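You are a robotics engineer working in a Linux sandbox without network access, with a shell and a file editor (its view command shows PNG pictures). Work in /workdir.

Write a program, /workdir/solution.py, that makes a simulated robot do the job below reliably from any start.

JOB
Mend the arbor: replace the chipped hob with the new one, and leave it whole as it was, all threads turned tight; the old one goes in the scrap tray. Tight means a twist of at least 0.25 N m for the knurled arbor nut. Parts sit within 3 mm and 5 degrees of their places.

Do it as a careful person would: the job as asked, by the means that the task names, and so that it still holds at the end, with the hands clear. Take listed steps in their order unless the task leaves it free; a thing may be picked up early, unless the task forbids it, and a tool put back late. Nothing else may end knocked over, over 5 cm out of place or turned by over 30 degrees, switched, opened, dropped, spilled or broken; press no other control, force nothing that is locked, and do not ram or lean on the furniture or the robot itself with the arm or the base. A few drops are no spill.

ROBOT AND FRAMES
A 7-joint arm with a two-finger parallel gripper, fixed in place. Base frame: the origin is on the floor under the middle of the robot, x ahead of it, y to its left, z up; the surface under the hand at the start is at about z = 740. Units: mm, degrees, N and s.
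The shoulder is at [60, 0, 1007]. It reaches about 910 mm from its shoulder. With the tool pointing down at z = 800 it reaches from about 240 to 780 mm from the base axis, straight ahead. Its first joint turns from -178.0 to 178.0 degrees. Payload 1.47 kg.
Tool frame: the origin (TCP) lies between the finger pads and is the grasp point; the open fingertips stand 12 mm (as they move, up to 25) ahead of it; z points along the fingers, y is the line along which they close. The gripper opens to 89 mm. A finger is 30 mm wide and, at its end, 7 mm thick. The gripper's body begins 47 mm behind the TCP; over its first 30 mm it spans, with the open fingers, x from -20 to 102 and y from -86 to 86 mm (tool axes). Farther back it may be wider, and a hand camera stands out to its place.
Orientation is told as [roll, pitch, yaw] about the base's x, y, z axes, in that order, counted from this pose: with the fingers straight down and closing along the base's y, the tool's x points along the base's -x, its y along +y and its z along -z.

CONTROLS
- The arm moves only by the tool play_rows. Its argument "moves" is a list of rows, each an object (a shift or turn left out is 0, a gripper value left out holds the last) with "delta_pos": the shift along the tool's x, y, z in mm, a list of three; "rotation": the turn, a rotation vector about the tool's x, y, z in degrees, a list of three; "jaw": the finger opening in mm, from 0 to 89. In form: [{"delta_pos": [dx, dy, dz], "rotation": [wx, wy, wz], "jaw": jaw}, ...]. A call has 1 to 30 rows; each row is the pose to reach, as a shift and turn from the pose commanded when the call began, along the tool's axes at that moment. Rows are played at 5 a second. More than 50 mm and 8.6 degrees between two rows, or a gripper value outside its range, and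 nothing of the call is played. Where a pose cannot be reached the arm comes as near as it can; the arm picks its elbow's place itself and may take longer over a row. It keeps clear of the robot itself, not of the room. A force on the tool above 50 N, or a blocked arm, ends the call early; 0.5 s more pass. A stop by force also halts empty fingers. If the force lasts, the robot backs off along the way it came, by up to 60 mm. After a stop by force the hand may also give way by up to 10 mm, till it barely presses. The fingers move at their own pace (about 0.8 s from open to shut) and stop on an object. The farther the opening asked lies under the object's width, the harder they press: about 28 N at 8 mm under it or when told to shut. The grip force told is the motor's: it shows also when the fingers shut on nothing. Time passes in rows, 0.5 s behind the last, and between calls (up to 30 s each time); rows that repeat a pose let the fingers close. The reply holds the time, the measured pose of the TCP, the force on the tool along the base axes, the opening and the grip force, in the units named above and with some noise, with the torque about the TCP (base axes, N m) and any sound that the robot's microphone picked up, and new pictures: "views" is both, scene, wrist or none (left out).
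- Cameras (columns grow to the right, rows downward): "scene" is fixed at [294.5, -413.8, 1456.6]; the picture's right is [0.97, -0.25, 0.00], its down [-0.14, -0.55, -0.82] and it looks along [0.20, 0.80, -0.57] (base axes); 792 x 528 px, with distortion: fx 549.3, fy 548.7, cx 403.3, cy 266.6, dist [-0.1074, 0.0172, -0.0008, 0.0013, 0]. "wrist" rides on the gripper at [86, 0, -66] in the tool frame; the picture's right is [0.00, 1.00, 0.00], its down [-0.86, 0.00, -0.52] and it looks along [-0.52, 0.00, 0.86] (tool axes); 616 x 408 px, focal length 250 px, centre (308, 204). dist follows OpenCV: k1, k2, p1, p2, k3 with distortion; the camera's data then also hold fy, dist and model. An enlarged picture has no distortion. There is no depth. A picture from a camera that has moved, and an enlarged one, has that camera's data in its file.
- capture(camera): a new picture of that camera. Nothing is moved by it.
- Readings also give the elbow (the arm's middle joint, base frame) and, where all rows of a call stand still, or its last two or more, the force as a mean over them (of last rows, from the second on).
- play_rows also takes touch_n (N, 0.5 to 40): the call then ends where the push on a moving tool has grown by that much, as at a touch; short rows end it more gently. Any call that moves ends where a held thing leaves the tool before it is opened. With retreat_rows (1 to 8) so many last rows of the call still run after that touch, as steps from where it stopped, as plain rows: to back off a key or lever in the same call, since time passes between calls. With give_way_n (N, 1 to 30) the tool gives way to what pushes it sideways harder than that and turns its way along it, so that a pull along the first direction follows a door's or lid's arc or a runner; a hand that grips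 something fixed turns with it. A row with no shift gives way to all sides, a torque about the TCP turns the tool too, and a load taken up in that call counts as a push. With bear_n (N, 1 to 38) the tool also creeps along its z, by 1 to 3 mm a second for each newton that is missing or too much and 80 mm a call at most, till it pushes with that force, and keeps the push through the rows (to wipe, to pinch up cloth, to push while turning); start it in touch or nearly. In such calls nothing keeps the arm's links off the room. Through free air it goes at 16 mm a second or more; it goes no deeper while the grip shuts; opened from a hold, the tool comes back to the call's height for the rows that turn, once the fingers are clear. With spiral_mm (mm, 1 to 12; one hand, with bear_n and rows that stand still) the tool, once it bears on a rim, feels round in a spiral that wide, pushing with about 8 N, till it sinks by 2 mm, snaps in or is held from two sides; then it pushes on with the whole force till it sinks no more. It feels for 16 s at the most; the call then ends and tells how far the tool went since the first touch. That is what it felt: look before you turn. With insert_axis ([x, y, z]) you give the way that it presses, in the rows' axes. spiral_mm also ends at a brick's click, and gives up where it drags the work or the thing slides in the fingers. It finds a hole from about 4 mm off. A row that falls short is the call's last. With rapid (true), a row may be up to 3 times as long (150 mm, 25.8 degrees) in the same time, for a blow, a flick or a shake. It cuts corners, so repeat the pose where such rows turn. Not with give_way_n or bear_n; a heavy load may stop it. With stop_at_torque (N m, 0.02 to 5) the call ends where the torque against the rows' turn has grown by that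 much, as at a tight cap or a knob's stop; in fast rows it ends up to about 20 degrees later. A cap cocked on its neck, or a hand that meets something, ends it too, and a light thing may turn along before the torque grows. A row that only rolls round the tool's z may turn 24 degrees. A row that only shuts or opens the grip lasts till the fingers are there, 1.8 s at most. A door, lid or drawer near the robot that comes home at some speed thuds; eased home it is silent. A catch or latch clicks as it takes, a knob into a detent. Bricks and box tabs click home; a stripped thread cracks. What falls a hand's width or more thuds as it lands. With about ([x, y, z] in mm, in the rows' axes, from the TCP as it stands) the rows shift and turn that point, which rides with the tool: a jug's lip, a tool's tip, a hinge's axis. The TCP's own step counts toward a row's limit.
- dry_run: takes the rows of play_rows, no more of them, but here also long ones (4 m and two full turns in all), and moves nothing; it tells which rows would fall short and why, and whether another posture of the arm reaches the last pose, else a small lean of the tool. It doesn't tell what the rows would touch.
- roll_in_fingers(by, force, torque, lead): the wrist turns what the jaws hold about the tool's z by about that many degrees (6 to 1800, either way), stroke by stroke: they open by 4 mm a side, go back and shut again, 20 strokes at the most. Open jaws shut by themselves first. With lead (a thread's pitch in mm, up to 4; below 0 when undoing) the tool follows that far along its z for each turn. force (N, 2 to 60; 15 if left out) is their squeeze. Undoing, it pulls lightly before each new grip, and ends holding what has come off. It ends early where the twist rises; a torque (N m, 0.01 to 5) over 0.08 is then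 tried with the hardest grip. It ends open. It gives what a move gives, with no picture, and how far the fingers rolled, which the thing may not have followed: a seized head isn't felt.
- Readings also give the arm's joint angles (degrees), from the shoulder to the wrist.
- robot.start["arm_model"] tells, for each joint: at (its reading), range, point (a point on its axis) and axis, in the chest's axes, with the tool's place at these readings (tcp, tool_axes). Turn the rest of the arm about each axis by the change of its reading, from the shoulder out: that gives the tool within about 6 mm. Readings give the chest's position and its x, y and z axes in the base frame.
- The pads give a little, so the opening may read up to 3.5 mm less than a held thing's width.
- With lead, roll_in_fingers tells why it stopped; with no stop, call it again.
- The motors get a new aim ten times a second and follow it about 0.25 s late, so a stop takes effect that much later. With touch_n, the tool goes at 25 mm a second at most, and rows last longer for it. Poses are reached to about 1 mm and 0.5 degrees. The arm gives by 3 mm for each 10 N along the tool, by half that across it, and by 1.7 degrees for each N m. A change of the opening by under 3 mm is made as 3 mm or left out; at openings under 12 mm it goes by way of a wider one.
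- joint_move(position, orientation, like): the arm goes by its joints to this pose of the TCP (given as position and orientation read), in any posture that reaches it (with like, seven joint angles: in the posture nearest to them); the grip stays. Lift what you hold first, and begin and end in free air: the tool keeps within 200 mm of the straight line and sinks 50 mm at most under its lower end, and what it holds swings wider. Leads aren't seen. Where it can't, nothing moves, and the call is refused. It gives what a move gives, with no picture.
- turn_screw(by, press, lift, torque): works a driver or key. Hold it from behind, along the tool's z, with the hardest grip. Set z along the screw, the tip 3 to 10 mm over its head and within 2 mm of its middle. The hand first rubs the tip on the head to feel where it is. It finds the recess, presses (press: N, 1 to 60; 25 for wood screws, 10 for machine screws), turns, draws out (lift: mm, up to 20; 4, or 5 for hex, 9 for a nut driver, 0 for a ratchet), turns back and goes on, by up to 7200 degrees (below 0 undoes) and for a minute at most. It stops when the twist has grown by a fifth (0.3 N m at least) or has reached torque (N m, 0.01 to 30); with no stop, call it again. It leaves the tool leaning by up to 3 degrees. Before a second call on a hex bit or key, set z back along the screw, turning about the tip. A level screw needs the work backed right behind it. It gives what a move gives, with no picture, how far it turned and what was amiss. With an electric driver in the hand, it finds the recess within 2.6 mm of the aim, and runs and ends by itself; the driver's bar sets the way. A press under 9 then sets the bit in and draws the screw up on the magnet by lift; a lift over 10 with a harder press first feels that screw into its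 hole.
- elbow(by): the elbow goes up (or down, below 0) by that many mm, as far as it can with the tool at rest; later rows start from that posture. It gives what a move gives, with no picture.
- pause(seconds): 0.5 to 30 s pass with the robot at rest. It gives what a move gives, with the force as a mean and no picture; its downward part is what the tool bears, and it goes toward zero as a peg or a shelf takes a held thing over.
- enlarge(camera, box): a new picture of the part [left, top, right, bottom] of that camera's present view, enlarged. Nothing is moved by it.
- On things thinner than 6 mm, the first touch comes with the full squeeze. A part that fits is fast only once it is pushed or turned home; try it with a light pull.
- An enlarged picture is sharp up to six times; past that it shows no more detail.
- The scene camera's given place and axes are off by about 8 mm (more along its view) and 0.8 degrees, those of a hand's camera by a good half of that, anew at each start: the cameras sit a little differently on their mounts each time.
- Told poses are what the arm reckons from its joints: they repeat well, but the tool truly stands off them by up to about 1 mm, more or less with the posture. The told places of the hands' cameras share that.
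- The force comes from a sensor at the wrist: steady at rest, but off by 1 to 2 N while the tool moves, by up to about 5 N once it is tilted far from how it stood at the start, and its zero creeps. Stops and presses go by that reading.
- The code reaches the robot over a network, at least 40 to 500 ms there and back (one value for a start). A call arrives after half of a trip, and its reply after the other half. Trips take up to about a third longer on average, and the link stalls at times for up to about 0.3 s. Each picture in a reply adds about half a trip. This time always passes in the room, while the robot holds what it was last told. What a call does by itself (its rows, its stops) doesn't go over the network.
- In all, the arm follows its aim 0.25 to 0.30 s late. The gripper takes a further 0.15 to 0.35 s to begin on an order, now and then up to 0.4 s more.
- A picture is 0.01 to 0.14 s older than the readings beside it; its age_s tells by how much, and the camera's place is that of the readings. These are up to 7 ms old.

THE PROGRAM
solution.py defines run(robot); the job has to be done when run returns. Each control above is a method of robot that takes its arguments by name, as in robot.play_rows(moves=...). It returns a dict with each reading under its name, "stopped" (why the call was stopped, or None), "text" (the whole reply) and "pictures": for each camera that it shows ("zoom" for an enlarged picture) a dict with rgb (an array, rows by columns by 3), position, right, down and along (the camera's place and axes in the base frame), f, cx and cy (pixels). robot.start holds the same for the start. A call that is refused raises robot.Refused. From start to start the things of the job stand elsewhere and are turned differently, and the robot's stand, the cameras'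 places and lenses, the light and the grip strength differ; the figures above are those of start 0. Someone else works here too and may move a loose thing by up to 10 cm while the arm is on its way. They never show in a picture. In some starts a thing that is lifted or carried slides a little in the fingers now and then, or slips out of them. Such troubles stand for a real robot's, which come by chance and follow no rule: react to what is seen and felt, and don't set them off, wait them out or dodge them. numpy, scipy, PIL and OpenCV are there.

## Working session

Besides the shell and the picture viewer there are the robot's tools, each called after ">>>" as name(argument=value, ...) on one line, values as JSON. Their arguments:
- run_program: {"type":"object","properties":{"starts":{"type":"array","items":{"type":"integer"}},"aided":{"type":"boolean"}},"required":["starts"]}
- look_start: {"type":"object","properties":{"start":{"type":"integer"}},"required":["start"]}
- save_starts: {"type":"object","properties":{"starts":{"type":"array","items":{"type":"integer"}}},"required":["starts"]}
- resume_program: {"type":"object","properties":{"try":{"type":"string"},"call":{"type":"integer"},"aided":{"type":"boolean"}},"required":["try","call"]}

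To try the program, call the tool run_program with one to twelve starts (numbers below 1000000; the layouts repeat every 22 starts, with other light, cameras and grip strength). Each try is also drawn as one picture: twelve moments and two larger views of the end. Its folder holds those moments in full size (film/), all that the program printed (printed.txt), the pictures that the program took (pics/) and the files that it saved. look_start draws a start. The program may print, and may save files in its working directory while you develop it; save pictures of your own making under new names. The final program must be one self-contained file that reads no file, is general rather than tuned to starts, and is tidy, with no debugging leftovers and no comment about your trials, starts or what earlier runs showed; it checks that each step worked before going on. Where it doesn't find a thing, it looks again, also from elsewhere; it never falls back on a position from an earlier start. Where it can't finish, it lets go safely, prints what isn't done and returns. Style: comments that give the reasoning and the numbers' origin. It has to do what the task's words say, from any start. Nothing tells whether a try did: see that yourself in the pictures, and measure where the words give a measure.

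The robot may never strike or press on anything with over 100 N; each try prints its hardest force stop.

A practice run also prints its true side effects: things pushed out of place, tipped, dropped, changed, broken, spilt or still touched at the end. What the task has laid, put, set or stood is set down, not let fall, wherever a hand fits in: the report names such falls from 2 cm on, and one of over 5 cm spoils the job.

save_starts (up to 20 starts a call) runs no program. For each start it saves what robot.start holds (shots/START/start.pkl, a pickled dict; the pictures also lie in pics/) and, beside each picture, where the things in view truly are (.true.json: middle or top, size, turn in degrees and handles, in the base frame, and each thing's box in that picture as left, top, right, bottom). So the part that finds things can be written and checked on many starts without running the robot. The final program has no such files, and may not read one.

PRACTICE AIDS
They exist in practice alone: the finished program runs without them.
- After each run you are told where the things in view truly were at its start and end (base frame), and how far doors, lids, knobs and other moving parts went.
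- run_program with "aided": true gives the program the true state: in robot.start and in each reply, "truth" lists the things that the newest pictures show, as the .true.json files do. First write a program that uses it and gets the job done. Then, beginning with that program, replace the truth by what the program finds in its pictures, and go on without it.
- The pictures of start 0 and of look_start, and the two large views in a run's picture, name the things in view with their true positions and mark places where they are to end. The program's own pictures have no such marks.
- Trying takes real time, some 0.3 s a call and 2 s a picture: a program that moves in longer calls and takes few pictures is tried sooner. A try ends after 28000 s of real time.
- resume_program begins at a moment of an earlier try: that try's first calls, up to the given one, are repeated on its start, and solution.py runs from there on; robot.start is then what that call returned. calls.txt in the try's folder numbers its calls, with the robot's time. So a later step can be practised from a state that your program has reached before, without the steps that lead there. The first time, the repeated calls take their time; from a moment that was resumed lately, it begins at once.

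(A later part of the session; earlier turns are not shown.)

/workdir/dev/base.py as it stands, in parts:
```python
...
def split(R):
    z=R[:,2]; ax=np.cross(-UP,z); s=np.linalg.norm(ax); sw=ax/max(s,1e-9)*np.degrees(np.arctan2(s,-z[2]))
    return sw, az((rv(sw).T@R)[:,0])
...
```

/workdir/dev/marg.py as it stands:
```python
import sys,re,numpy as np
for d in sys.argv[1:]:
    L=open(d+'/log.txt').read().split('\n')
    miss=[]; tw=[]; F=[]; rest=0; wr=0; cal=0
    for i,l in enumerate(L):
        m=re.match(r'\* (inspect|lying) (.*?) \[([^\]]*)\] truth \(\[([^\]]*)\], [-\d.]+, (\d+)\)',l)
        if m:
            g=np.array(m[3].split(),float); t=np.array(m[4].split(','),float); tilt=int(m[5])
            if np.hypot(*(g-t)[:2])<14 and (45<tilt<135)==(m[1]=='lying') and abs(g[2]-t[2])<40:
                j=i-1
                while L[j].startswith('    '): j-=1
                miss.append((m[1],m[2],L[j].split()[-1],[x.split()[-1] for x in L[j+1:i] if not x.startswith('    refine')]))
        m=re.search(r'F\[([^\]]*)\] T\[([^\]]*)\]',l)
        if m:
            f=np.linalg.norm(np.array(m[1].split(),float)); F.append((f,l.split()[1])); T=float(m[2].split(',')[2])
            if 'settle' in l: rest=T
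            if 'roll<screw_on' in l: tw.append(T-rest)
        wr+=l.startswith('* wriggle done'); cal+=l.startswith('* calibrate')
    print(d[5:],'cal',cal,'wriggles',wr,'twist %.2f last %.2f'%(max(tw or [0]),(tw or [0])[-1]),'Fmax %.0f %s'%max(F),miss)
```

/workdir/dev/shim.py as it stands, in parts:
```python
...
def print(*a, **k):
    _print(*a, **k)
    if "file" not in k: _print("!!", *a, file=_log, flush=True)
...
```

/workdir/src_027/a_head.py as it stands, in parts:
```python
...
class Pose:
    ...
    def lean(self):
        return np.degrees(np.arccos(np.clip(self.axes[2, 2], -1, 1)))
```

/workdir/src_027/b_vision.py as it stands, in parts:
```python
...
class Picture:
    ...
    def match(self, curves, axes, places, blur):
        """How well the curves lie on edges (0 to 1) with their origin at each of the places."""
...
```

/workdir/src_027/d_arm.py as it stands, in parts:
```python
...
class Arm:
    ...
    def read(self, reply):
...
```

View /tmp/m.png

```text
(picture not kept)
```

```bash
cd /workdir; cat src/b_vision.py
```

```text
# ---------------------------------------------------------------- pictures

def doubled_slopes(image):
    """Squared slopes with doubled angles, so that dark-light and light-dark agree; and their size."""
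    gx, gy = cv2.Sobel(image, -1, 1, 0) / 8, cv2.Sobel(image, -1, 0, 1) / 8
    xx, yy, xy = (gx * gx).mean(2), (gy * gy).mean(2), (gx * gy).mean(2)
    return np.dstack([xx - yy, 2 * xy]), xx + yy


class Picture:
    """A picture with its camera. `mount` corrects the told camera pose, in its own axes."""

    def __init__(self, data, mount=Pose([0, 0, 0])):
        self.told = Pose(data["position"], np.stack([data[k] for k in ("right", "down", "along")], 1))
        self.camera = self.told @ mount
        self.focal = np.array([data["f"], data.get("fy", data["f"])])
        self.centre = np.array([data["cx"], data["cy"]])
        self.distortion = data.get("dist")
        self.size = np.array(data["rgb"].shape[1::-1])
        # Logarithms make an edge in shadow count as much as one in full light.
        self.log = np.log(cv2.GaussianBlur(data["rgb"].astype(np.float32), (0, 0), 0.7) + 10)
        self.edge_maps = {}

    def project(self, points):
        local = (points - self.camera.p) @ self.camera.axes
        xy = local[..., :2] / np.maximum(local[..., 2:], 1e-3)
        if self.distortion is not None:         # radial terms only; the others are tiny
            r2 = np.minimum((xy ** 2).sum(-1, keepdims=True), 1.5)
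            xy = xy * (1 + self.distortion[0] * r2 + self.distortion[1] * r2 ** 2)
        return self.centre + self.focal * xy

    def sample(self, image, points, outside=0):
        """Values of an image of this picture's size at a 2-D array of points in space."""
        pixels = np.clip(self.project(points), -9, 9999).astype(np.float32)
        return cv2.remap(image, pixels, None, cv2.INTER_LINEAR, borderValue=[outside] * 3)

    def pixel_size(self, point):
        return ((point - self.camera.p) @ self.camera.axes[:, 2]) / self.focal[0]

    def edge_map(self, blur):
        """Edge directions, each edge scaled to a crest of about 1. Steps of under 8 % fade out."""
        blur = round(max(blur, 0.6), 1)
        if blur not in self.edge_maps:
            edges, strength = doubled_slopes(cv2.GaussianBlur(self.log, (0, 0), blur))
            window = np.ones((2 * int(1.5 * blur + 1) + 1,) * 2, np.uint8)
            crest = cv2.dilate(strength, window) + (0.08 / (2.5 * np.hypot(blur, 1))) ** 2
            self.edge_maps[blur] = (edges / crest[..., None]).astype(np.float32)
        return self.edge_maps[blur]

    def normals(self, points, tangents):
        """Unit normals, in the picture, of curves in space."""
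        along = self.project(points + 0.1 * tangents) - self.project(points)
        return unit(along)[..., ::-1] * [1, -1]

    def match(self, curves, axes, places, blur):
        """How well the curves lie on edges (0 to 1) with their origin at each of the places."""
        points, tangents = curves[:, 0] @ axes.T, curves[:, 1] @ axes.T
        middle = places.mean(0)
        nx, ny = self.normals(middle + points, tangents).T
        wanted = np.stack([nx * nx - ny * ny, 2 * nx * ny], 1) / len(points)
        edges = self.edge_map(blur / self.pixel_size(middle))
        return np.concatenate([
            np.tensordot(self.sample(edges, chunk[:, None] + points), wanted, 2)
            for chunk in np.array_split(places, len(places) // 5000 + 1)])

    def nearest_edges(self, curves, pose, reach):
        """For each curve point the edge near it: its pixel, and its normal times a weight."""
        points, tangents = pose @ curves[:, 0], curves[:, 1] @ pose.axes.T
        across = np.cross(tangents, pose.axes[:, 2])
        steps = span(reach + 0.5, 0.1)
        line = points[:, None] + steps[:, None] * across[:, None]
        profile = sum(self.sample(self.log, line + side * tangents[:, None]) for side in (-0.4, 0, 0.4)) / 3
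        slope = norm(profile[:, 4:] - profile[:, :-4])
        before, here, after, steps = slope[:, :-2], slope[:, 1:-1], slope[:, 2:], steps[3:-3]
        merit = ((here >= before) & (here > after)) * np.minimum(here, 0.3) * np.exp(-0.5 * (steps / reach) ** 2)
        best = np.arange(len(points)), merit.argmax(1)
        bend = np.minimum(before[best] - 2 * here[best] + after[best], -1e-6)
        offset = steps[best[1]] + np.clip(0.05 * (before[best] - after[best]) / bend, -0.05, 0.05)
        pixels = self.project(points + offset[:, None] * across)
        weight = np.minimum(merit[best] / 0.12, 1) * ((pixels > 12) & (pixels < self.size - 12)).all(1)
        return pixels, self.normals(points, tangents) * self.pixel_size(pose.p), weight


# Curves are arrays of (point, tangent) in the frame of a part.

def circle(radius, z=0.0, count=60):
    angle = (np.arange(count) + 0.5) * 2 * np.pi / count
    outward = np.stack([np.cos(angle), np.sin(angle), 0 * angle], 1)
    return np.stack([radius * outward + z * UP, np.cross(UP, outward)], 1)


def arc(radius, towards, half_angle):
    """The part of a chamfered rim that lies within that angle of a direction."""
    curves = circle(radius, -CHAMFER / 2, 120)
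    return curves[curves[:, 0] @ towards > radius * np.cos(np.radians(half_angle))]


def notch(inner, outer, half_width, z=0.0):
    """The two flanks and the end of a keyway or key."""
    flanks = [[[x, y, z], [1, 0, 0]] for x in np.linspace(inner, outer - 0.4, 6) for y in (-half_width, half_width)]
    end = [[[outer, y, z], [0, 1, 0]] for y in np.linspace(-0.8, 0.8, 6) * half_width]
    return np.array(flanks + end, float)


KEYWAY = notch(11.6, 14.3, 3.1)
KEY = notch(11.6, 13.8, 2.9, KEY_TOP - 2 - SHAFT_TOP)       # widest 2 mm under its tip
SHAFT_END = np.concatenate([circle(9), circle(10, -1)])
# Seen from above, a tooth's back falls off counter-clockwise from its cutting edge.
TEETH = np.concatenate([np.array([[[28 - 0.31 * y, y, -7], [-0.3, 0.95, 0]] for y in range(1, 9)]) @ yaw(angle).T
                        for angle in range(0, 360, 36)])


def face_rims(part):
    """The two rims of the top face, which show from every side."""
    return np.concatenate([circle(part.face - CHAMFER), circle(part.bore + CHAMFER)])


def visible_rims(part, eye, loose):
    """All rims that an eye at this point of the part's frame sees.

    The lower rims fix the part's lean, but only show if it is off the arbor (`loose`)."""
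    def facing(curves, normal_out, normal_up):
        normal = normal_out * np.cross(curves[:, 1], UP) + normal_up * UP
        ray = eye - curves[:, 0]
        return curves[(normal * ray).sum(1) > 0.3 * norm(normal) * norm(ray)]

    rims = [face_rims(part), facing(circle(part.face, -CHAMFER), 1, 1), facing(circle(part.bore, -CHAMFER), -1, 1)]
    if loose:
        bottom = CHAMFER - part.height
        deep = circle(part.bore, bottom)
        at_mouth = deep[:, 0] + (eye - deep[:, 0]) * -bottom / max(eye[2] - bottom, 1)
        rims.append(deep[norm(at_mouth[:, :2]) < part.bore - 0.7])
        if part.mantle:
            rims.append(facing(circle(part.face, CHAMFER - part.mantle), 1, 0))
    return np.concatenate(rims)


def best_match(pictures, curves, orientations, places, blur):
    """The best of all orientations at all places, as (pose, score)."""
    scores = np.array([np.mean([p.match(curves, axes, places, blur) for p in pictures], 0) for axes in orientations])
    i, j = np.unravel_index(scores.argmax(), scores.shape)
    return Pose(places[j], orientations[i]), scores[i, j]


def refine(pictures, curves_of, pose, freedom, axes=np.eye(3), reaches=(1.2, 0.7, 0.4, 0.3)):
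    """Pull curves onto the nearest edges. Returns the pose and the share of points on edges.

    `curves_of(eye)` gives the curves seen from a point. `freedom` says how far the pose
    may well be off: three shifts and three turns along the given axes."""
    def moved(x):
        return pose.turned(axes @ x[3:], pose.p).shifted(axes @ x[:3])

    def gaps(x):
        now = moved(x)
        return np.concatenate([((p.project(now @ c[:, 0]) - pixels) * normals).sum(1)
                               for p, c, (pixels, normals, _) in zip(pictures, curves, edges)])

    x = np.zeros(6)
    for reach in reaches:
        curves = [curves_of(moved(x).inverse() @ p.camera.p) for p in pictures]
        edges = [p.nearest_edges(c, moved(x), reach) for p, c in zip(pictures, curves)]
        weight = np.concatenate([e[2] for e in edges])
        # The arctangent keeps stray edges, such as those of shadows, from pulling hard.
        x = least_squares(lambda x: np.r_[weight * np.arctan(gaps(x) / (0.4 * reach)), 2 * x / freedom], x).x
    return moved(x), np.mean((np.abs(gaps(x)) < 0.2) & (weight > 0.3))


def fitness(pictures, curves, pose, blur):
    return best_match(pictures, curves, [pose.axes], pose.p[None], blur)[1]


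def shows_rim(pictures, part, pose):
    """Whether the outer rim is there too, not the bore alone. A hub's or collar's hardly shows."""
    return part.teeth or part is COLLAR or fitness(pictures, circle(part.face - CHAMFER / 2), pose, 0.4) > 0.25


def fit_from_two_sides(pictures, part, orientations, guess, spread):
    """Pose of a part whose top face is near the guess, and the share of its rims that was seen."""
    places = guess + grid(span(spread, 0.8), span(spread, 0.8), span(6, 6))
    pose, _ = best_match(pictures[:1], face_rims(part), orientations, places, 0.6)
    # The first picture gives a line of sight, the second the place along it.
    camera = pictures[0].camera
    sight, midway = unit(pose.p - camera.p), unit(sum(pose.p - picture.camera.p for picture in pictures))
    places = pose.p + grid(span(18, 0.8), span(0.8, 0.4), span(0.8, 0.4)) @ [sight, *camera.axes.T[:2]]
    pose, _ = best_match(pictures, face_rims(part), orientations, places, 0.4)
    # A chamfer's one edge, taken for its other, puts the face about 2 too high or too low.
    fits = [refine(pictures, lambda eye: visible_rims(part, eye, loose=guess[2] < NUT.seat), pose.shifted(depth * midway),
                   [2, 2, 3, 4, 4, 0.01], pose.axes) for depth in (0, -2, 2)]
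    return max(fits, key=lambda fit: fit[1])


def fit_either_end(pictures, part, orientations, guess, spread):
    """As fit_from_two_sides, and the end that was seen: a fallen nut may show its collar."""
    ends = (NUT, COLLAR) if part is NUT and guess[2] < NUT.seat else (part,)
    fits = [(*fit_from_two_sides(pictures, end, orientations, guess, spread), end) for end in ends]
    return max(fits, key=lambda fit: fit[1])


def fit_in_fingers(picture, part, hand, expected):
    """Pose of a held part, and the share of its rims that was seen.

    Between flat pads it can only slide along them and turn about the closing line."""
    def leaning(pose, half, step):
        return [turn(hand.axes[:, 1] * angle) @ pose.axes for angle in span(half, step)]

    def rims(eye):
        return visible_rims(part, eye, loose=True)

    def finely(pose):
        """The distance along the line of sight shows only in the size, so it needs fine steps."""
        sight = unit(pose.p - picture.camera.p)
        steps = grid(span(8, 0.8), span(1, 0.25), span(0.9, 0.3))
        places = pose.p + steps @ np.array([sight, np.cross(sight, hand.axes[:, 1]), hand.axes[:, 1]])
        pose, _ = best_match([picture], rims(pose.inverse() @ picture.camera.p), leaning(pose, 6, 1.5), places, 0.15)
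        return refine([picture], rims, pose, [2, 1, 2, 0.3, 3, 0.3], hand.axes, reaches=(0.4, 0.3))

    slides = grid(span(10, 0.7), [0], span(14, 0.7)) @ hand.axes.T
    slid, _ = best_match([picture], rims(expected.inverse() @ picture.camera.p), leaning(expected, 21, 3),
                         expected.p + slides, 0.5)
    # The shaft's end, seen through the bore, can mislead the coarse search.
    return max(finely(expected), finely(slid), key=lambda fit: fit[1])


def find_notch(pictures, curves, pose, within=180):
    """Turn the pose about its z till the dark notch fits. Returns the pose and a score."""
    angles = span(within, 1.0)
    z = curves[0, 0, 2]
    probes = np.array([[[12.9, y + dy, z] for dy in (-0.4, 0, 0.4)] for y in (-4.6, -1.5, 1.5, 4.6)])
    merits = []
    for angle in angles:
        axes, merit = pose.axes @ yaw(angle), 0
        for picture in pictures:
            left, inside_left, inside_right, right = picture.sample(picture.log, pose.p + probes @ axes.T).mean(1)
            contrast = min(norm(left - inside_left), norm(right - inside_right))
            merit += picture.match(curves, axes, pose.p[None], 0.3)[0] * (0.5 + min(contrast, 0.5))
        merits.append(merit / len(pictures))
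    pose = Pose(pose.p, pose.axes @ yaw(angles[np.argmax(merits)]))
    pose, _ = refine(pictures, lambda eye: curves, pose, [1e-3] * 5 + [3], pose.axes)
    return pose, max(merits)
```

```bash
cd /workdir; cat src/f_job.py
```

```text
# ---------------------------------------------------------------- the job

NUT_START = NUT.seat + 7     # height of the nut's underside where the thread begins to bite
STROKE = 320.0               # what the last joint, with its range of 350, turns in one go
TIGHT = 0.42                 # N m aimed at, and what has to do if the pads slip sooner:
TIGHT_ENOUGH = 0.34          # still over the 0.25 asked, with the sensor's 0.05 of noise


# The hand's tilts for turning a part over. Past the first the camera comes too near the
# bench, past the second the flange. Gravity does the rest of the quarter turn.
TIP_FROM, TIP_TO = -14.0, 58.0


def grip_on(part, direction, tilt, aside=0):
    """The hand's pose in the part's frame. A tilted pad dips with its corner, 16 off its middle."""
    axes = hand_axes(direction, tilt)
    hold = part.hold + (0 if part.teeth else 16 * abs(np.sin(np.radians(tilt))))
    return Pose((hold - part.height) * UP + aside * heading(direction) - axes @ PADS, axes)


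def shaft_tilts(part):
    return [HOB_TILT] if part.teeth else range(0, 17, 4)


def fingertips(part, hand):
    """The four outer corners of the fingers, open round the part."""
    return hand @ np.array([[x, y * (part.width / 2 + 18), 22] for x in (-15, 15) for y in (-1, 1)])


def tipping(part, pose, axes, tilt):
    """How to take a fallen part with these tool axes and set it down at that tilt.

    Returns the hand's pose, and the hand's pose relative to a part that stands upright on
    the point where this one will touch down; as such it is carried. The pads come as near
    its middle as leaves the fingertips 2.5 over the ground, both before and after."""
    after, axis = hand_axes(0, tilt), axes.T @ pose.axes[:, 2]
    shifts, corners = grid(span(14, 1), [0], span(14, 1)), np.array([[-15, 0, 19], [15, 0, 19]])
    clearance = np.min([part.depth(a @ axis) + shifts @ a[2] + min(corners @ a[2]) for a in (axes, after)], 0)
    shift = shifts[np.argmin(norm(shifts) + 9 * np.maximum(2.5 - clearance, 0))] - PADS
    return (Pose(part.middle(pose) + axes @ shift, axes),
            Pose((part.depth(after @ axis) - part.height) * UP + after @ shift, after))


class Job:
    def __init__(self, robot):
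        self.arm = Arm(robot)
        self.scout = Scout(self.arm)
        self.tightened = False
        self.in_vain = []                # where the fingertips went since the last good pick
        self.steps = [(self.remove, part) for part in (NUT, *SPACERS, OLD_HOB)]
        self.steps += [(self.refit, part) for part in (NEW_HOB, *SPACERS[::-1], NUT)]

    def mend(self):
        """Each step looks where its part is and takes it a stage on, till it reports success."""
        self.scout.survey()
        while self.steps:
            step, part = self.steps[0]
            troubled = False
            for _ in range(14):
                try:
                    if troubled:
                        self.free_hand(part)
                    troubled = False
                    if step(part):
                        break
                except (Mishap, self.arm.robot.Refused) as mishap:
                    print(f"{part.name}: {mishap}; looking again")
                    troubled = True
            else:
                raise Failure(f"the {part.name} would not go where it belongs")
            del self.steps[0]
        self.arm.straighten()

    def free_hand(self, part):
        """After a mishap: let go of the part where it is safe, and get the hand up and clear."""
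        arm, scout = self.arm, self.scout
        if arm.part and scout.on_shaft(arm.load.p) and arm.underside < SHAFT_TOP - 2:
            # Let go high over its seat, it might come loose and fall.
            if arm.underside > part.seat + 15 and self.slide(SHAFT_TOP + 5, +1):
                self.park()
            else:
                self.let_go()
        elif arm.part:
            self.park()
        else:
            if arm.opening < part.width - 5:                # it has fallen somewhere under the hand
                scout.left_at[part] = arm.pose.p if scout.on_shaft(arm.pose.p) else at_height(arm.pose.p, TABLE + part.height)
            arm.set_jaws(part.width + 20)
        arm.straighten()

    # ------------------------------------------------------------ taking and setting down

    def hindrance(self, part, hand, ground):
        """A cost for what is in the open fingers' way, and for being near grips that failed."""
        lanes = grid(span(18, 6), [-1, 1], [6, 11, 16, 21])
        under = hand @ np.c_[lanes[:, 0], lanes[:, 1] * (part.width / 2 + lanes[:, 2]), np.full(len(lanes), 15)]
        tips = fingertips(part, hand)
        repeats = sum(np.exp(-(norm(tips[:, None] - failed) / 12) ** 2).sum() for failed in self.in_vain)
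        return 80 * np.mean(~map_values(ground, under)) + 2 * max(0, TABLE + 1 - tips[:, 2].min()) + 8 * repeats

    def best_grip(self, part, poses, tilts):
        """The grip that suits all these poses of the part best, and its cost.

        On the bench it is taken in the first pose, a little off its middle if need be."""
        loose = not self.scout.on_shaft(poses[0].p)
        ground = self.scout.ground_round(part, poses[0]) if loose else None

        def rated(direction, tilt, aside):
            grip = grip_on(part, direction, tilt, aside)
            cost = sum(self.scout.awkwardness(pose @ grip) for pose in poses) + abs(aside) / 2
            return grip, cost + (self.hindrance(part, poses[0] @ grip, ground) if loose else 0)

        ways = grid(part.grip_directions, tilts, span(6, 6) if loose and not part.teeth else [0])
        return min((rated(*way) for way in ways), key=lambda rating: rating[1])

    def reach(self, part, pose, grip):
        """Come down round the part with open fingers."""
        arm, hand = self.arm, pose @ grip
        over = hand.at(SHAFT_TOP + 38 if self.scout.on_shaft(pose.p) else CLUTTER + 25)
        arm.set_jaws(part.width + 22)
        self.scout.travel(over)
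        arm.settle(over)
        if not arm.feel(hand.p[2], 3):
            raise Mishap("something is in the fingers' way")
        arm.settle(hand)

    def pick(self, part, pose, grip):
        self.in_vain.append(fingertips(part, pose @ grip))
        self.reach(part, pose, grip)
        self.arm.grasp(part, pose)
        self.lift()

    def lift(self):
        self.in_vain.clear()
        self.arm.fly(self.arm.aim.at(CLUTTER + 45))

    def hand_for(self, pose):
        return pose @ self.arm.held.inverse()

    def easiest(self, top):
        """The held part upright with its top at that point, turned as suits the hand best."""
        return min((Pose(top, yaw(angle)) for angle in range(0, 360, 6)),
                   key=lambda pose: self.scout.awkwardness(self.hand_for(pose)))

    def set_down(self, pose):
        arm, hand = self.arm, self.hand_for(pose)
        self.scout.travel(hand.shifted(45 * UP))            # well over the tray's rim
        touched = not arm.feel(hand.p[2] - 30, 2)
        if not touched or arm.pose.p[2] > hand.p[2] + 18:
            raise Mishap("it met no level place to stand on")
        self.let_go()

    def let_go(self):
        arm = self.arm
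        self.scout.left_at[arm.part] = arm.load.p
        clear = SHAFT_TOP + 36 if self.scout.on_shaft(arm.load.p) else arm.aim.p[2] + 45
        arm.release()
        arm.follow(arm.path(arm.aim, arm.aim.at(clear), 15))

    def park(self):
        """A tilted hand needs the room that is kept for the new hob."""
        part, tilted = self.arm.part, self.arm.held.lean < 145
        self.set_down(self.easiest(self.scout.clear_spot_for(NEW_HOB if tilted else part) + part.height * UP))

    def is_parked(self, part, pose):
        return norm((part.middle(pose) - self.scout.spot_for(part)) * FLAT) < 20

    # ------------------------------------------------------------ fallen parts

    def rescue(self, part, pose):
        """Improve matters for a part on the bench that can't be taken as it is. False if it can."""
        if len(self.in_vain) > 1:
            self.pull_clear(part, pose)
        elif pose.lean > 45:
            self.tip(part, pose)
        else:
            return False
        return True

    def tip(self, part, pose):
        """Turn a fallen part a quarter on: from its head onto its side, or from there upright."""
        if pose.lean > 135:
            standing = part.end_for_end(pose).axes
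            ways = [(standing @ hand_axes(direction, TIP_FROM), TIP_TO) for direction in part.grip_directions]
        else:
            side = azimuth(pose.axes[:, 2])
            ways = [(hand_axes(side, tilt), min(TIP_TO, tilt + pose.lean - 12)) for tilt in (TIP_FROM, 0, 15, 30)]
        ground = self.scout.ground_round(part, pose)

        def cost(hand):
            return self.scout.awkwardness(hand) + self.hindrance(part, hand, ground)

        hand, grip = min((tipping(part, pose, *way) for way in ways), key=lambda plan: cost(plan[0]))
        if cost(hand) > 25 and not self.is_parked(part, pose):      # one finger's way is mostly barred
            return self.pull_clear(part, pose)
        self.pick(part, hand @ grip.inverse(), grip)
        self.park()

    def pull_clear(self, part, pose):
        """Take a part away from what it has come up against, by any grip that there is room for.

        It may swing round as the jaws close, so it is carried as an upright part of the width felt."""
        arm, ground = self.arm, self.scout.ground_round(part, pose)
        stand_in = Pose(part.foot(pose) + part.height * UP)

        def rated(direction, aside):
            grip = grip_on(replace(part, hold=22), direction, 0, aside)
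            endwise = min(abs(grip.axes[:, 1] @ pose.axes[:, 2]), 1)
            wide = replace(part, width=part.height * endwise + part.width * np.sqrt(1 - endwise ** 2))
            hand = stand_in @ grip
            return self.scout.awkwardness(hand) + self.hindrance(wide, hand, ground) + abs(aside) / 3, wide, grip

        _, wide, grip = min((rated(*way) for way in grid(range(0, 360, 10), span(12, 6))), key=lambda rating: rating[0])
        self.in_vain.append(fingertips(wide, stand_in @ grip))
        self.reach(wide, stand_in, grip)
        arm.set_jaws(part.height - 10)
        arm.grasp(replace(part, width=max(arm.opening, part.height)), stand_in)
        self.lift()
        self.park()

    # ------------------------------------------------------------ along the shaft

    def over_shaft(self, part):
        return self.scout.arbor.at(SHAFT_TOP + 8 + part.height)

    def wriggle(self, sense):
        """Free a part that sticks on its way up (+1) or down (-1). True once it moves on."""
        arm = self.arm
        z, depth = arm.pose.p[2], arm.underside
        twist = np.sign(arm.torque[2] - arm.rest[1][2]) or 1
        arm.ease()
        still = np.zeros(3)
        shifts = [(size * heading(side), still) for size in (1.2, 2.4) for side in range(0, 360, int(108 / size))]
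        turns = [(still, way * twist * angle * UP) for angle in range(2, 13, 2) for way in (1, -1)]
        rocks = [(still, 0.8 * heading(side)) for side in range(0, 360, 90)]
        if sense < 0 and depth > KEY_TOP + 3:               # on the shaft's end or its shoulder
            trials, push = shifts + turns + rocks, 4
        elif sense < 0 and depth > KEY_TOP - 4:             # on the key
            trials, push = turns + shifts[:4] + rocks, 4
        else:                                               # wedged
            trials, push = rocks + turns[:2], 7
        start, centre = arm.aim.at(z + sense * push), arm.load.p
        for shift, vector in [(still, still)] + trials:
            arm.move(start.turned(vector, centre).shifted(shift))
            if sense * (arm.pose.p[2] - z) > 2:
                return True
        arm.move(start.at(z))
        return False

    def slide(self, height, sense):
        """Take the held part along the shaft till its underside is at that height. False if it sticks.

        The arbor isn't fixed and slides at about 10 N, so the part is coaxed, not forced."""
        arm = self.arm
        for _ in range(20):
            # Going up, the hand first takes over the part's weight, 4 N at most.
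            arm.feel(arm.pose.p[2] + height - arm.underside + 3 * sense, 8 if sense > 0 else 5)
            if sense * (height - arm.underside) < 1.3 or not self.wriggle(sense):
                break
        return sense * (height - arm.underside) < 3

    def put_on(self, height):
        """Bring the held part over the shaft, keyway to key, and slide it down to that height."""
        arm, part = self.arm, self.arm.part
        self.scout.locate_arbor()
        pose = self.over_shaft(part)
        if not part.keyed:
            pose = self.easiest(pose.p)
        self.scout.travel(self.hand_for(pose).shifted(12 * UP))
        arm.measure_load()
        hand = self.hand_for(pose)
        if overreach(hand) > 8 or abs(to_polar(hand)[5]) > 150:
            raise Mishap("it sits badly in the fingers")
        arm.settle(hand)
        if not self.slide(height, -1):
            raise Mishap("it sticks on its way down the shaft")
        self.let_go()

    # ------------------------------------------------------------ the nut

    def regrip_nut(self, joint, z):
        """Open, wind the last joint to that angle, and grip again with the TCP at height z."""
        arm = self.arm
        arm.roll(joint - arm.joints[6], z - arm.aim.p[2], first=NUT.width + 12, last=NUT.width - 10)
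        if abs(arm.opening - NUT.width) > 4:
            raise Mishap("the fingers missed it")

    def nut_grip(self, pose):
        """The nut's pose without lean, and an upright grip on it."""
        return Pose(pose.p, yaw(bearing(pose.p))), grip_on(NUT, 0, 0)

    def unscrew(self, pose):
        arm = self.arm
        pose, grip = self.nut_grip(pose)
        self.reach(NUT, pose, grip)
        rise, free = PITCH * STROKE / 360, NUT_START + NUT.height
        for stroke in range(12):
            top = min(pose.p[2] + stroke * rise, free)
            self.regrip_nut(STROKE / 2, top + grip.p[2])
            arm.roll(-STROKE, rise)
            if top > free - 3.5:         # a light pull tells whether the thread still holds
                start, z = arm.aim, arm.pose.p[2]
                arm.move(start.shifted(4 * UP))
                if arm.pose.p[2] > z + 2.5:
                    return arm.grasp(NUT, arm.pose @ grip.inverse())
                arm.move(start)
        raise Mishap("it does not come off the thread")

    def screw_on(self, pose):
        arm = self.arm
        seated = NUT.seat + NUT.height
        pose, grip = self.nut_grip(pose)
        self.reach(NUT, pose, grip)
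        z, rise = seated + grip.p[2] + 3, PITCH * STROKE / 360
        for stroke in range(12):
            self.regrip_nut(-STROKE / 2, z)
            # The hand sinks a little faster than the thread, to make it bite. It slows down
            # near the seat, as the stop comes about a row late.
            slow = pose.p[2] - (stroke + 1) * rise < seated + 1.5
            if arm.roll(STROKE, -rise - 1.5, step=12 if slow else 24, stop_at_torque=0.15):
                break
        else:
            raise Mishap("the thread does not bite")
        self.regrip_nut(-STROKE / 2 + 100, z)
        twist = 0
        for _ in range(30):              # the pads hop over the knurl, so the peak counts
            arm.roll(3, step=1.5)
            twist = max(twist, arm.torque[2] - arm.rest[1][2])
            if twist > TIGHT:
                break
        if twist < TIGHT_ENOUGH:
            raise Mishap("it does not get tight")
        self.tightened = True
        arm.set_jaws(NUT.width + 20)
        self.scout.left_at[NUT] = at_height(pose.p, seated)
        arm.move(arm.aim.at(SHAFT_TOP + 36))

    # ------------------------------------------------------------ the steps

    def remove(self, part):
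        """Take the part a stage on towards its parking place or the tray. True once it is there."""
        arm, scout = self.arm, self.scout
        # The goal is looked at first, so that the part is carried high no longer than need be.
        goal = at_height(scout.find_tray().pose.p, TRAY_FLOOR) if part is OLD_HOB else scout.clear_spot_for(part)
        pose = scout.find(part)
        if scout.on_shaft(pose.p):
            self.take_off(part, pose)
        elif part is OLD_HOB and len(self.in_vain) > 2 and scout.tray.holds(part.middle(pose), margin=18):
            return True                  # it has slipped into the tray, where the fingers don't fit
        elif self.rescue(part, pose):
            return False
        else:
            self.pick(part, pose, self.best_grip(part, [pose], span(32, 8))[0])
        arm.measure_load()
        self.set_down(self.easiest(goal + part.height * UP))
        # The tray may have been moved meanwhile.
        return part is not OLD_HOB or scout.find_tray().holds(scout.left_at[part], margin=18)

    def take_off(self, part, pose):
        if part is NUT:
            self.unscrew(pose)
        else:
            lifted = pose.at(self.over_shaft(part).p[2])
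            self.reach(part, pose, self.best_grip(part, [lifted], shaft_tilts(part))[0])
            self.arm.grasp(part, pose)
            self.arm.ease()
        if not self.slide(SHAFT_TOP + 5, +1):
            raise Mishap("it sticks on its way up the shaft")
        if part is NUT:
            self.arm.roll(-self.arm.joints[6])              # the last stroke ended at the joint's limit

    def refit(self, part):
        """Take the part a stage on towards its seat. True once it is seen to sit there."""
        pose = self.scout.find(part)
        if not self.scout.on_shaft(pose.p):
            if not self.rescue(part, pose):
                self.fetch(part, pose)
        elif pose.p[2] < part.seat + part.height + (1 if part.keyed else 2.8) and (part.keyed or self.tightened):
            return True
        elif part is NUT:
            self.screw_on(pose)
        else:                            # hung up, and there's no telling how its keyway stands
            self.take_off(part, pose)
            self.park()
        return False

    def fetch(self, part, pose):
        """Bring a part from the bench onto the shaft, or first to where it can be taken for that."""
        scout, goal = self.scout, self.over_shaft(part)
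        if part is NUT:
            goal = Pose(goal.p, yaw(bearing(goal.p) - bearing(pose.p)) @ pose.axes)
        grip, cost = self.best_grip(part, [pose, goal], shaft_tilts(part))
        parked = self.is_parked(part, pose) and pose.lean < 2
        if part.teeth:
            ready = parked and max(abs(to_polar(place @ grip)[5]) for place in (pose, goal)) < 35
        else:
            ready = parked or cost < 15
        if ready:
            self.pick(part, pose, grip)
            self.put_on(NUT_START if part is NUT else part.seat)
        else:
            self.stage(part, pose)

    def stage(self, part, pose):
        """Take a part as it best can be, and stand it on its spot, turned as the shaft needs it."""
        scout = self.scout
        wanted, _ = self.best_grip(part, [self.over_shaft(part)], shaft_tilts(part))

        def staged(spot):
            return Pose(spot + part.height * UP, yaw(bearing(spot) - azimuth(wanted.axes[:, 0])))

        self.pick(part, pose, self.best_grip(part, [pose, staged(scout.spot_for(part))], span(32, 8))[0])
        self.arm.measure_load()
        self.set_down(staged(scout.clear_spot_for(part)))


def run(robot):
    job = Job(robot)
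    try:
        job.mend()
        print("The arbor is whole again with the new hob, and the old one is in the scrap tray.")
    except Exception as trouble:         # whatever it is, no part may be left hanging in the fingers
        print(f"Stopped: {trouble}.")
        print("Not done:", ", ".join(f"{step.__name__} the {part.name}" for step, part in job.steps) or "clear the hand")
        try:
            job.free_hand(job.steps[0][1] if job.steps else NUT)
        except (Failure, robot.Refused) as trouble:
            print(f"The hand could not be cleared: {trouble}.")
```

```bash
cd /workdir; cat > /tmp/h.py <<'E'
import glob,re,numpy as np
H={'nut':20,'medium ring':16,'bush':30,'long ring':22,'new hob':40,'chipped hob':40}
out={}
for f in sorted(glob.glob('runs/0[12]*/log.txt')):
    run=f.split('/')[1]
    if run<'017': continue
    L=open(f).read().split('\n')
    for i,l in enumerate(L):
        m=re.match(r'\* inspect (.*?) \[([^\]]*)\] (.*)',l)
        if not m: continue
        j=i-1
        while L[j].startswith('    '): j-=1
        fn=[x for x in L[j+1:i] if 'find_notch' in x]
        if not fn: continue
        sh=max(float(x.split()[-1]) for x in L[j+1:i] if 'fit_from' in x)
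        p=np.array(re.search(r'\[([^\]]*)\]',fn[0])[1].split(),float)
        zs=[float(re.search(r'p\[([^\]]*)\]',x)[1].split()[2]) for k,x in enumerate(L[max(j-9,0):j],max(j-9,0)) if 'look_from' in x and 'enlarge' in L[k+1]][-2:]
        if p[2]<850 and sh>.55 and zs: out.setdefault(m[1],[]).append((round(p[2]-740-H[m[1]],1),run,sh,int(max(zs))))
for k,v in out.items():
    v.sort(); e=[x[0] for x in v]; print(k,len(v),np.percentile(e,[0,5,25,50,75,95]).round(1)); print('   ',v[:4]); print('   raised',[x[0] for x in v if x[3]>880])
E
python3 /tmp/h.py
```

```text
medium ring 86 [-1.3 -0.9 -0.5 -0.1  0.2  0.6]
    [(np.float64(-1.3), '020_start108', 0.8, 844), (np.float64(-1.2), '017_start11', 0.82, 843), (np.float64(-0.9), '017_start21', 0.8, 843), (np.float64(-0.9), '017_start21', 0.93, 844)]
   raised [np.float64(-0.4), np.float64(-0.2), np.float64(0.6), np.float64(0.9)]
new hob 141 [-3.2 -1.1 -0.5  0.1 11.4 12.3]
    [(np.float64(-3.2), '028_start113', 0.65, 943), (np.float64(-3.1), '028_start113', 0.63, 953), (np.float64(-2.6), '028_start113', 0.68, 943), (np.float64(-1.5), '019_start32', 0.59, 843)]
   raised [np.float64(-3.2), np.float64(-3.1), np.float64(-2.6), np.float64(-0.3), np.float64(-0.1), np.float64(0.1), np.float64(11.2), np.float64(11.9), np.float64(12.3)]
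long ring 75 [-6.  -1.  -0.6 -0.3  0.1  0.7]
    [(np.float64(-6.0), '019_start32', 0.69, 844), (np.float64(-6.0), '027_start2094', 0.71, 844), (np.float64(-5.6), '019_start46', 0.83, 843), (np.float64(-1.0), '017_start21', 0.7, 843)]
   raised []
bush 71 [-1.3 -0.9 -0.4 -0.2  0.1  0.8]
    [(np.float64(-1.3), '017_start21', 0.87, 843), (np.float64(-1.2), '018_start34', 0.74, 843), (np.float64(-1.0), '020_start111', 0.86, 843), (np.float64(-0.9), '027_start2074', 0.85, 844)]
   raised [np.float64(0.0), np.float64(0.9), np.float64(1.0)]
nut 89 [-1.4 -0.9 -0.3 -0.1  0.1  0.5]
    [(np.float64(-1.4), '017_start21', 0.88, 843), (np.float64(-1.4), '028_start121', 0.76, 843), (np.float64(-1.2), '018_start24', 0.79, 844), (np.float64(-1.2), '018_start31', 0.63, 843)]
   raised [np.float64(0.0), np.float64(0.6)]
chipped hob 2 [-0.2 -0.   0.7  1.6  2.6  3.3]
    [(np.float64(-0.2), '020_start107', 0.58, 844), (np.float64(3.5), '017_start25', 0.62, 844)]
   raised []
```

```bash
cd /workdir; cat > /tmp/h2.py <<'E'
import glob,re,numpy as np
for f in sorted(glob.glob('runs/0[12]*/log.txt')):
    run=f.split('/')[1]
    if run<'016': continue
    L=open(f).read().split('\n')
    for i,l in enumerate(L):
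        m=re.match(r'\* inspect (.*?) \[([^\]]*)\] (.*)',l)
        if not m: continue
        j=i-1
        while L[j].startswith('    '): j-=1
        ff=[x for x in L[j+1:i] if 'fit_from' in x]
        if len(ff)<2: continue
        sh=[float(x.split()[-1]) for x in ff]; ln=[float(re.search(r'lean([\d.]+)',x)[1]) for x in ff]; z=[float(re.search(r'\[([^\]]*)\]',x)[1].split()[2]) for x in ff]
        if max(sh)>.5 and ln[int(np.argmax(sh))]>4: print(run,m[1],list(zip(sh,ln,z)),'OK' if m[3].startswith('p[') else 'none',m[3][-12:])
E
python3 /tmp/h2.py; python3 dev/marg.py runs/028*/; for r in runs/028*/; do awk '/== remove chipped/{f=1} /== refit new hob/{f=0} f&&/capture/{c++} f&&/\* tray/{printf "%d ", c; c=0} END{print ""}' $r/log.txt; done | tr '\n' ';'
```

```text
016_start20 new hob [(0.68, 0.4, 779.7), (0.69, 5.6, 779.6)] OK aw0.9 tilt 0
016_start21 nut [(0.46, 1.1, 743.0), (0.53, 33.4, 742.3)] none ], -6.0, 90)
016_start21 new hob [(0.42, 0.8, 779.5), (0.52, 34.7, 766.7)] none 0], 69.0, 0)
017_start19 new hob [(0.55, 6.4, 781.7), (0.67, 13.1, 782.7)] OK -0.7 tilt 13
017_start25 medium ring [(0.58, 0.6, 755.3), (0.61, 4.7, 755.4)] OK 0.0 tilt 180
017_start27 medium ring [(0.6, 0.4, 755.6), (0.62, 4.5, 755.7)] OK aw1.5 tilt 0
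018_start37 new hob [(0.35, 1.5, 788.0), (0.69, 31.3, 784.3)] OK w0.3 tilt 31
019_start39 nut [(0.38, 1.0, 762.5), (0.45, 1.2, 773.4), (0.44, 25.1, 770.1), (0.51, 35.6, 754.8)] none , -12.0, 90)
019_start39 nut [(0.46, 2.1, 779.9), (0.39, 2.7, 773.0), (0.49, 24.1, 778.4), (0.52, 13.8, 783.6)] none , -12.0, 90)
019_start39 nut [(0.4, 1.0, 769.6), (0.47, 2.0, 756.6), (0.44, 34.5, 766.5), (0.52, 33.9, 737.0)] none , -12.0, 90)
019_start39 new hob [(0.58, 2.6, 782.6), (0.83, 12.8, 782.7)] OK -0.1 tilt 13
019_start41 medium ring [(0.54, 5.0, 782.2), (0.73, 12.9, 782.8)] none ], 35.0, 90)
020_start103 new hob [(0.33, 0.5, 787.9), (0.69, 31.3, 784.0)] none truth None
020_start107 long ring [(0.61, 1.2, 761.9), (0.63, 5.9, 761.6)] none truth None
027_start105 new hob [(0.47, 6.5, 782.3), (0.72, 12.1, 782.8)] OK -0.9 tilt 13
027_start2018 medium ring [(0.56, 0.9, 755.2), (0.57, 4.6, 755.8)] OK 0.6 tilt 180
027_start2043 new hob [(0.49, 5.0, 782.5), (0.66, 13.0, 782.5)] OK -0.1 tilt 13
028_start113 new hob [(0.61, 1.0, 776.7), (0.63, 12.9, 776.9)] none truth None
028_start115 medium ring [(0.65, 0.6, 755.3), (0.67, 5.5, 755.6)] none truth None
028_start125 new hob [(0.32, 0.6, 787.7), (0.75, 30.5, 783.4)] none truth None
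028_start112/ cal 1 wriggles 0 twist 0.52 last 0.52 Fmax 9 move<unscrew<take_off []
028_start113/ cal 1 wriggles 0 twist 0.00 last 0.00 Fmax 8 move<unscrew<take_off []
028_start114/ cal 1 wriggles 1 twist 0.43 last 0.43 Fmax 10 move<unscrew<take_off []
028_start115/ cal 1 wriggles 0 twist 0.46 last 0.46 Fmax 9 move<unscrew<take_off []
028_start116/ cal 1 wriggles 0 twist 0.50 last 0.50 Fmax 7 move<unscrew<take_off []
028_start117/ cal 1 wriggles 0 twist 0.45 last 0.45 Fmax 7 move<unscrew<take_off []
028_start118/ cal 1 wriggles 0 twist 0.46 last 0.46 Fmax 8 move<unscrew<take_off []
028_start119/ cal 1 wriggles 0 twist 0.44 last 0.44 Fmax 8 move<unscrew<take_off []
028_start120/ cal 1 wriggles 2 twist 0.55 last 0.55 Fmax 7 move<unscrew<take_off []
028_start121/ cal 1 wriggles 2 twist 0.52 last 0.52 Fmax 8 move<unscrew<take_off []
028_start123/ cal 1 wriggles 0 twist 0.43 last 0.43 Fmax 7 move<unscrew<take_off []
028_start125/ cal 1 wriggles 0 twist 0.54 last 0.54 Fmax 7 move<unscrew<take_off []
1 4 ;1 4 ;1 4 ;4 4 ;1 4 ;2 4 ;1 4 ;1 4 ;1 4 ;1 4 ;1 4 ;2 4 ;
```

```bash
cd /workdir; awk '/== remove chipped/{f=1} /== refit new hob/{f=0} f' runs/028_start116/log.txt | grep -v refine | cut -c1-110; grep -n "class Tray" -A70 src/c_colour.py
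```

```text
== remove chipped hob call 167
  .168 fly<travel<look_from  p[144.1 428.2 992.3] F[ 0.3 -0.6 -0.6] T[0.09, 0.04, 0.0] 56.1 j[56, -7, 21, 120,
  .169 fly<travel<look_from  p[ 444.2  329.3 1098.9] F[ 0.1 -0.2 -0.5] T[0.04, -0.01, 0.01] 56.1 j[36, -10, 3,
  .170 capture pic30
* tray [666.4 231.  770. ] [131.3 158.6] None
  .171 fly<travel<look_from  p[476.9 341.5 989.6] F[ 0.2 -0.5  0.3] T[0.07, 0.03, 0.02] 56.1 j[35, 0, 3, 121, 
  .172 enlarge pic31
    find_notch [532.9 406.6 936. ] lean0.0 yaw-111.0 0.67
* arbor [532.9 406.6 936. ] -111.0 []
  .173 fly<travel<look_from  p[421.5 449.2 969.5] F[ 0.1 -0.3 -0.2] T[0.04, -0.01, 0.0] 56.1 j[41, 7, 9, 114, 
  .174 enlarge pic32
  .175 fly<travel<look_from  p[421.4 449.1 992.3] F[ 0.4 -0.3 -0.2] T[0.04, 0.03, 0.02] 56.1 j[41, 6, 10, 112,
  .176 fly<travel<look_from  p[557.8 289.9 992. ] F[ 0.  -0.3 -0.3] T[0.05, -0.02, 0.01] 56.1 j[29, 5, 0, 112,
  .177 fly<travel<look_from  p[557.6 289.7 969.7] F[ 0.2 -0.2  0. ] T[0.03, 0.02, 0.0] 56.1 j[29, 7, 0, 114, 0
  .178 enlarge pic33
* on_arbor chipped hob truth None
* grip chipped hob [array([ 40.7, 620. , 977.3,  -6.4, -47.6,  -7.7])] 10.3
  .179 set_jaws<reach<take_off  p[557.7 289.8 970. ] F[ 0.1 -0.3 -0.2] T[0.07, 0.0, 0.02] 75.1 j[29, 7, 0, 114
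  .180 fly<travel<reach  p[558.1 290.5 992.3] F[ 0.  -0.4 -0.3] T[0.05, -0.03, 0.01] 75.1 j[29, 6, 0, 112, 0, 
  .181 fly<travel<reach  p[528.9 405.2 991.9] F[ 0.5 -0.5  0.1] T[0.04, 0.02, 0.06] 75.1 j[45, 7, -9, 123, -50
  .182 fly<travel<reach  p[529.8 403.4 973.4] F[ 0.4 -0.4 -0.2] T[0.04, -0.02, 0.04] 75.1 j[53, 10, -19, 123, 
  .183 move<settle<reach  p[530.5 404.1 973.7] F[ 0.5 -0.1 -0.2] T[0.02, -0.01, 0.02] 75.1 j[53, 10, -19, 123,
  .184 move<settle<reach  p[529.7 405.  974.7] F[ 0.3 -0.4 -0.4] T[0.06, -0.05, 0.04] 75.1 j[55, 10, -21, 122,
  .185 feel<reach<take_off touch=3 p[529.9 405.1 875.6] F[ 0.1 -0.2 -0.3] T[0.04, -0.05, 0.02] 75.1 j[89, 41, 
  .186 feel<reach<take_off touch=3 p[529.9 405.  851.6] F[ 0.3 -0.6 -0.2] T[0.07, -0.04, 0.05] 75.1 j[89, 46, 
  .187 move<settle<reach  p[530.8 404.4 850.9] F[ 0.2 -0.4 -0.3] T[0.05, -0.05, 0.02] 75.1 j[89, 46, -64, 122,
  .188 move<settle<reach  p[530.  405.  851.1] F[ 0.3 -0.7 -0.4] T[0.09, -0.05, 0.06] 75.1 j[89, 46, -64, 122,
  .189 set_jaws<close_on<grasp  p[530.2 404.5 852.3] F[ 0.5 -1.1 -0.1] T[0.0, -0.07, 0.0] 53.0 j[89, 46, -64, 
  .190 move<ease<take_off  p[530.2 404.5 852.3] F[ 1.1 -2.3  0.3] T[-0.05, -0.09, -0.01] 53.0 j[89, 46, -64, 1
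  .191 feel<slide<take_off touch=8 p[530.  404.5 949.5] F[ 2.7 -0.7 -5. ] T[0.02, -0.13, -0.01] 53.0 j[60, 14,
  .192 feel<slide<take_off touch=8 p[529.3 405.1 978.5] F[ 0.  -0.5 -4.2] T[0.05, -0.07, 0.01] 53.0 j[51, 9, -
* slid chipped hob 941.0 944.2
  .193 enlarge pic34
    find_notch [532.3 406.9 984.4] lean0.2 yaw-109.7 0.81
* load chipped hob shift [ 0.2  0.2 -0.1] turn [ 0.5 -0.  -0.4] truth None
  .194 fly<travel<set_down  p[529.  404.6 991.8] F[ 0.1 -0.3 -4. ] T[0.05, -0.05, 0.02] 53.0 j[49, 7, -13, 123
  .195 fly<travel<set_down  p[663.3 229.9 992.3] F[ 0.2 -0.4 -3.9] T[0.05, -0.03, 0.03] 53.0 j[1, 12, 17, 122,
  .196 fly<travel<set_down  p[663.7 229.6 823.2] F[ 0.1 -0.4 -4. ] T[0.04, -0.06, 0.03] 53.0 j[21, 34, -3, 122
  .197 feel<set_down<remove touch=2 p[663.7 230.1 778.2] F[-0.5 -0.5 -2.5] T[0.06, -0.06, 0.04] 53.0 j[22, 42,
  .198 feel<set_down<remove touch=2 p[664.  230.  778.2] F[-0.2 -0.2 -2.5] T[0.02, -0.06, -0.01] 53.0 j[22, 42
  .199 set_jaws<release<let_go  p[664.1 230.1 778.4] F[-0.1 -0.4 -1.1] T[0.04, -0.08, 0.01] 72.4 j[22, 42, -4,
  .200 let_go<set_down<remove  p[663.3 229.5 823.5] F[-0.2 -0.1 -0.3] T[0.02, -0.09, -0.02] 72.8 j[21, 34, -3,
  .201 fly<travel<look_from  p[663.4 229.4 845.1] F[ 0.  -0.4 -0.1] T[0.03, -0.06, 0.01] 72.8 j[20, 31, -2, 12
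  .202 fly<travel<look_from  p[ 556.   189.3 1099.3] F[ 0.1 -0.1  0.1] T[0.0, 0.01, -0.01] 72.8 j[-4, -6, 24, 
  .203 capture pic35
  .204 fly<travel<look_from  p[ 679.7  235.9 1098.7] F[ 0.2 -0.4 -0.2] T[0.04, 0.0, 0.01] 72.4 j[2, 24, 25, 72
  .205 capture pic36
  .206 elbowfly<travel<look_from  p[ 679.5  235.6 1099.2] F[ 0.2 -0.3 -0.5] T[0.05, -0.01, 0.01] 72.4 j[2, 23,
  .207 fly<travel<look_from  p[ 425.2  139.1 1098.4] F[ 0.3  0.1 -0.6] T[0.0, -0.01, 0.0] 72.8 j[-3, -35, 18, 
  .208 capture pic37
  .209 elbowfly<travel<look_from  p[ 425.3  138.9 1098.5] F[ 0.2 -0.6 -0.4] T[0.08, -0.02, 0.02] 72.8 j[9, -33
  .210 fly<travel<look_from  p[ 649.3  -43.7 1098.6] F[ 0.1 -0.5 -0.2] T[0.06, 0.0, 0.02] 72.4 j[-3, 6, 0, 94,
  .211 capture pic38
* tray [670.5 221.6 770. ] [133.1 158.3] None
```

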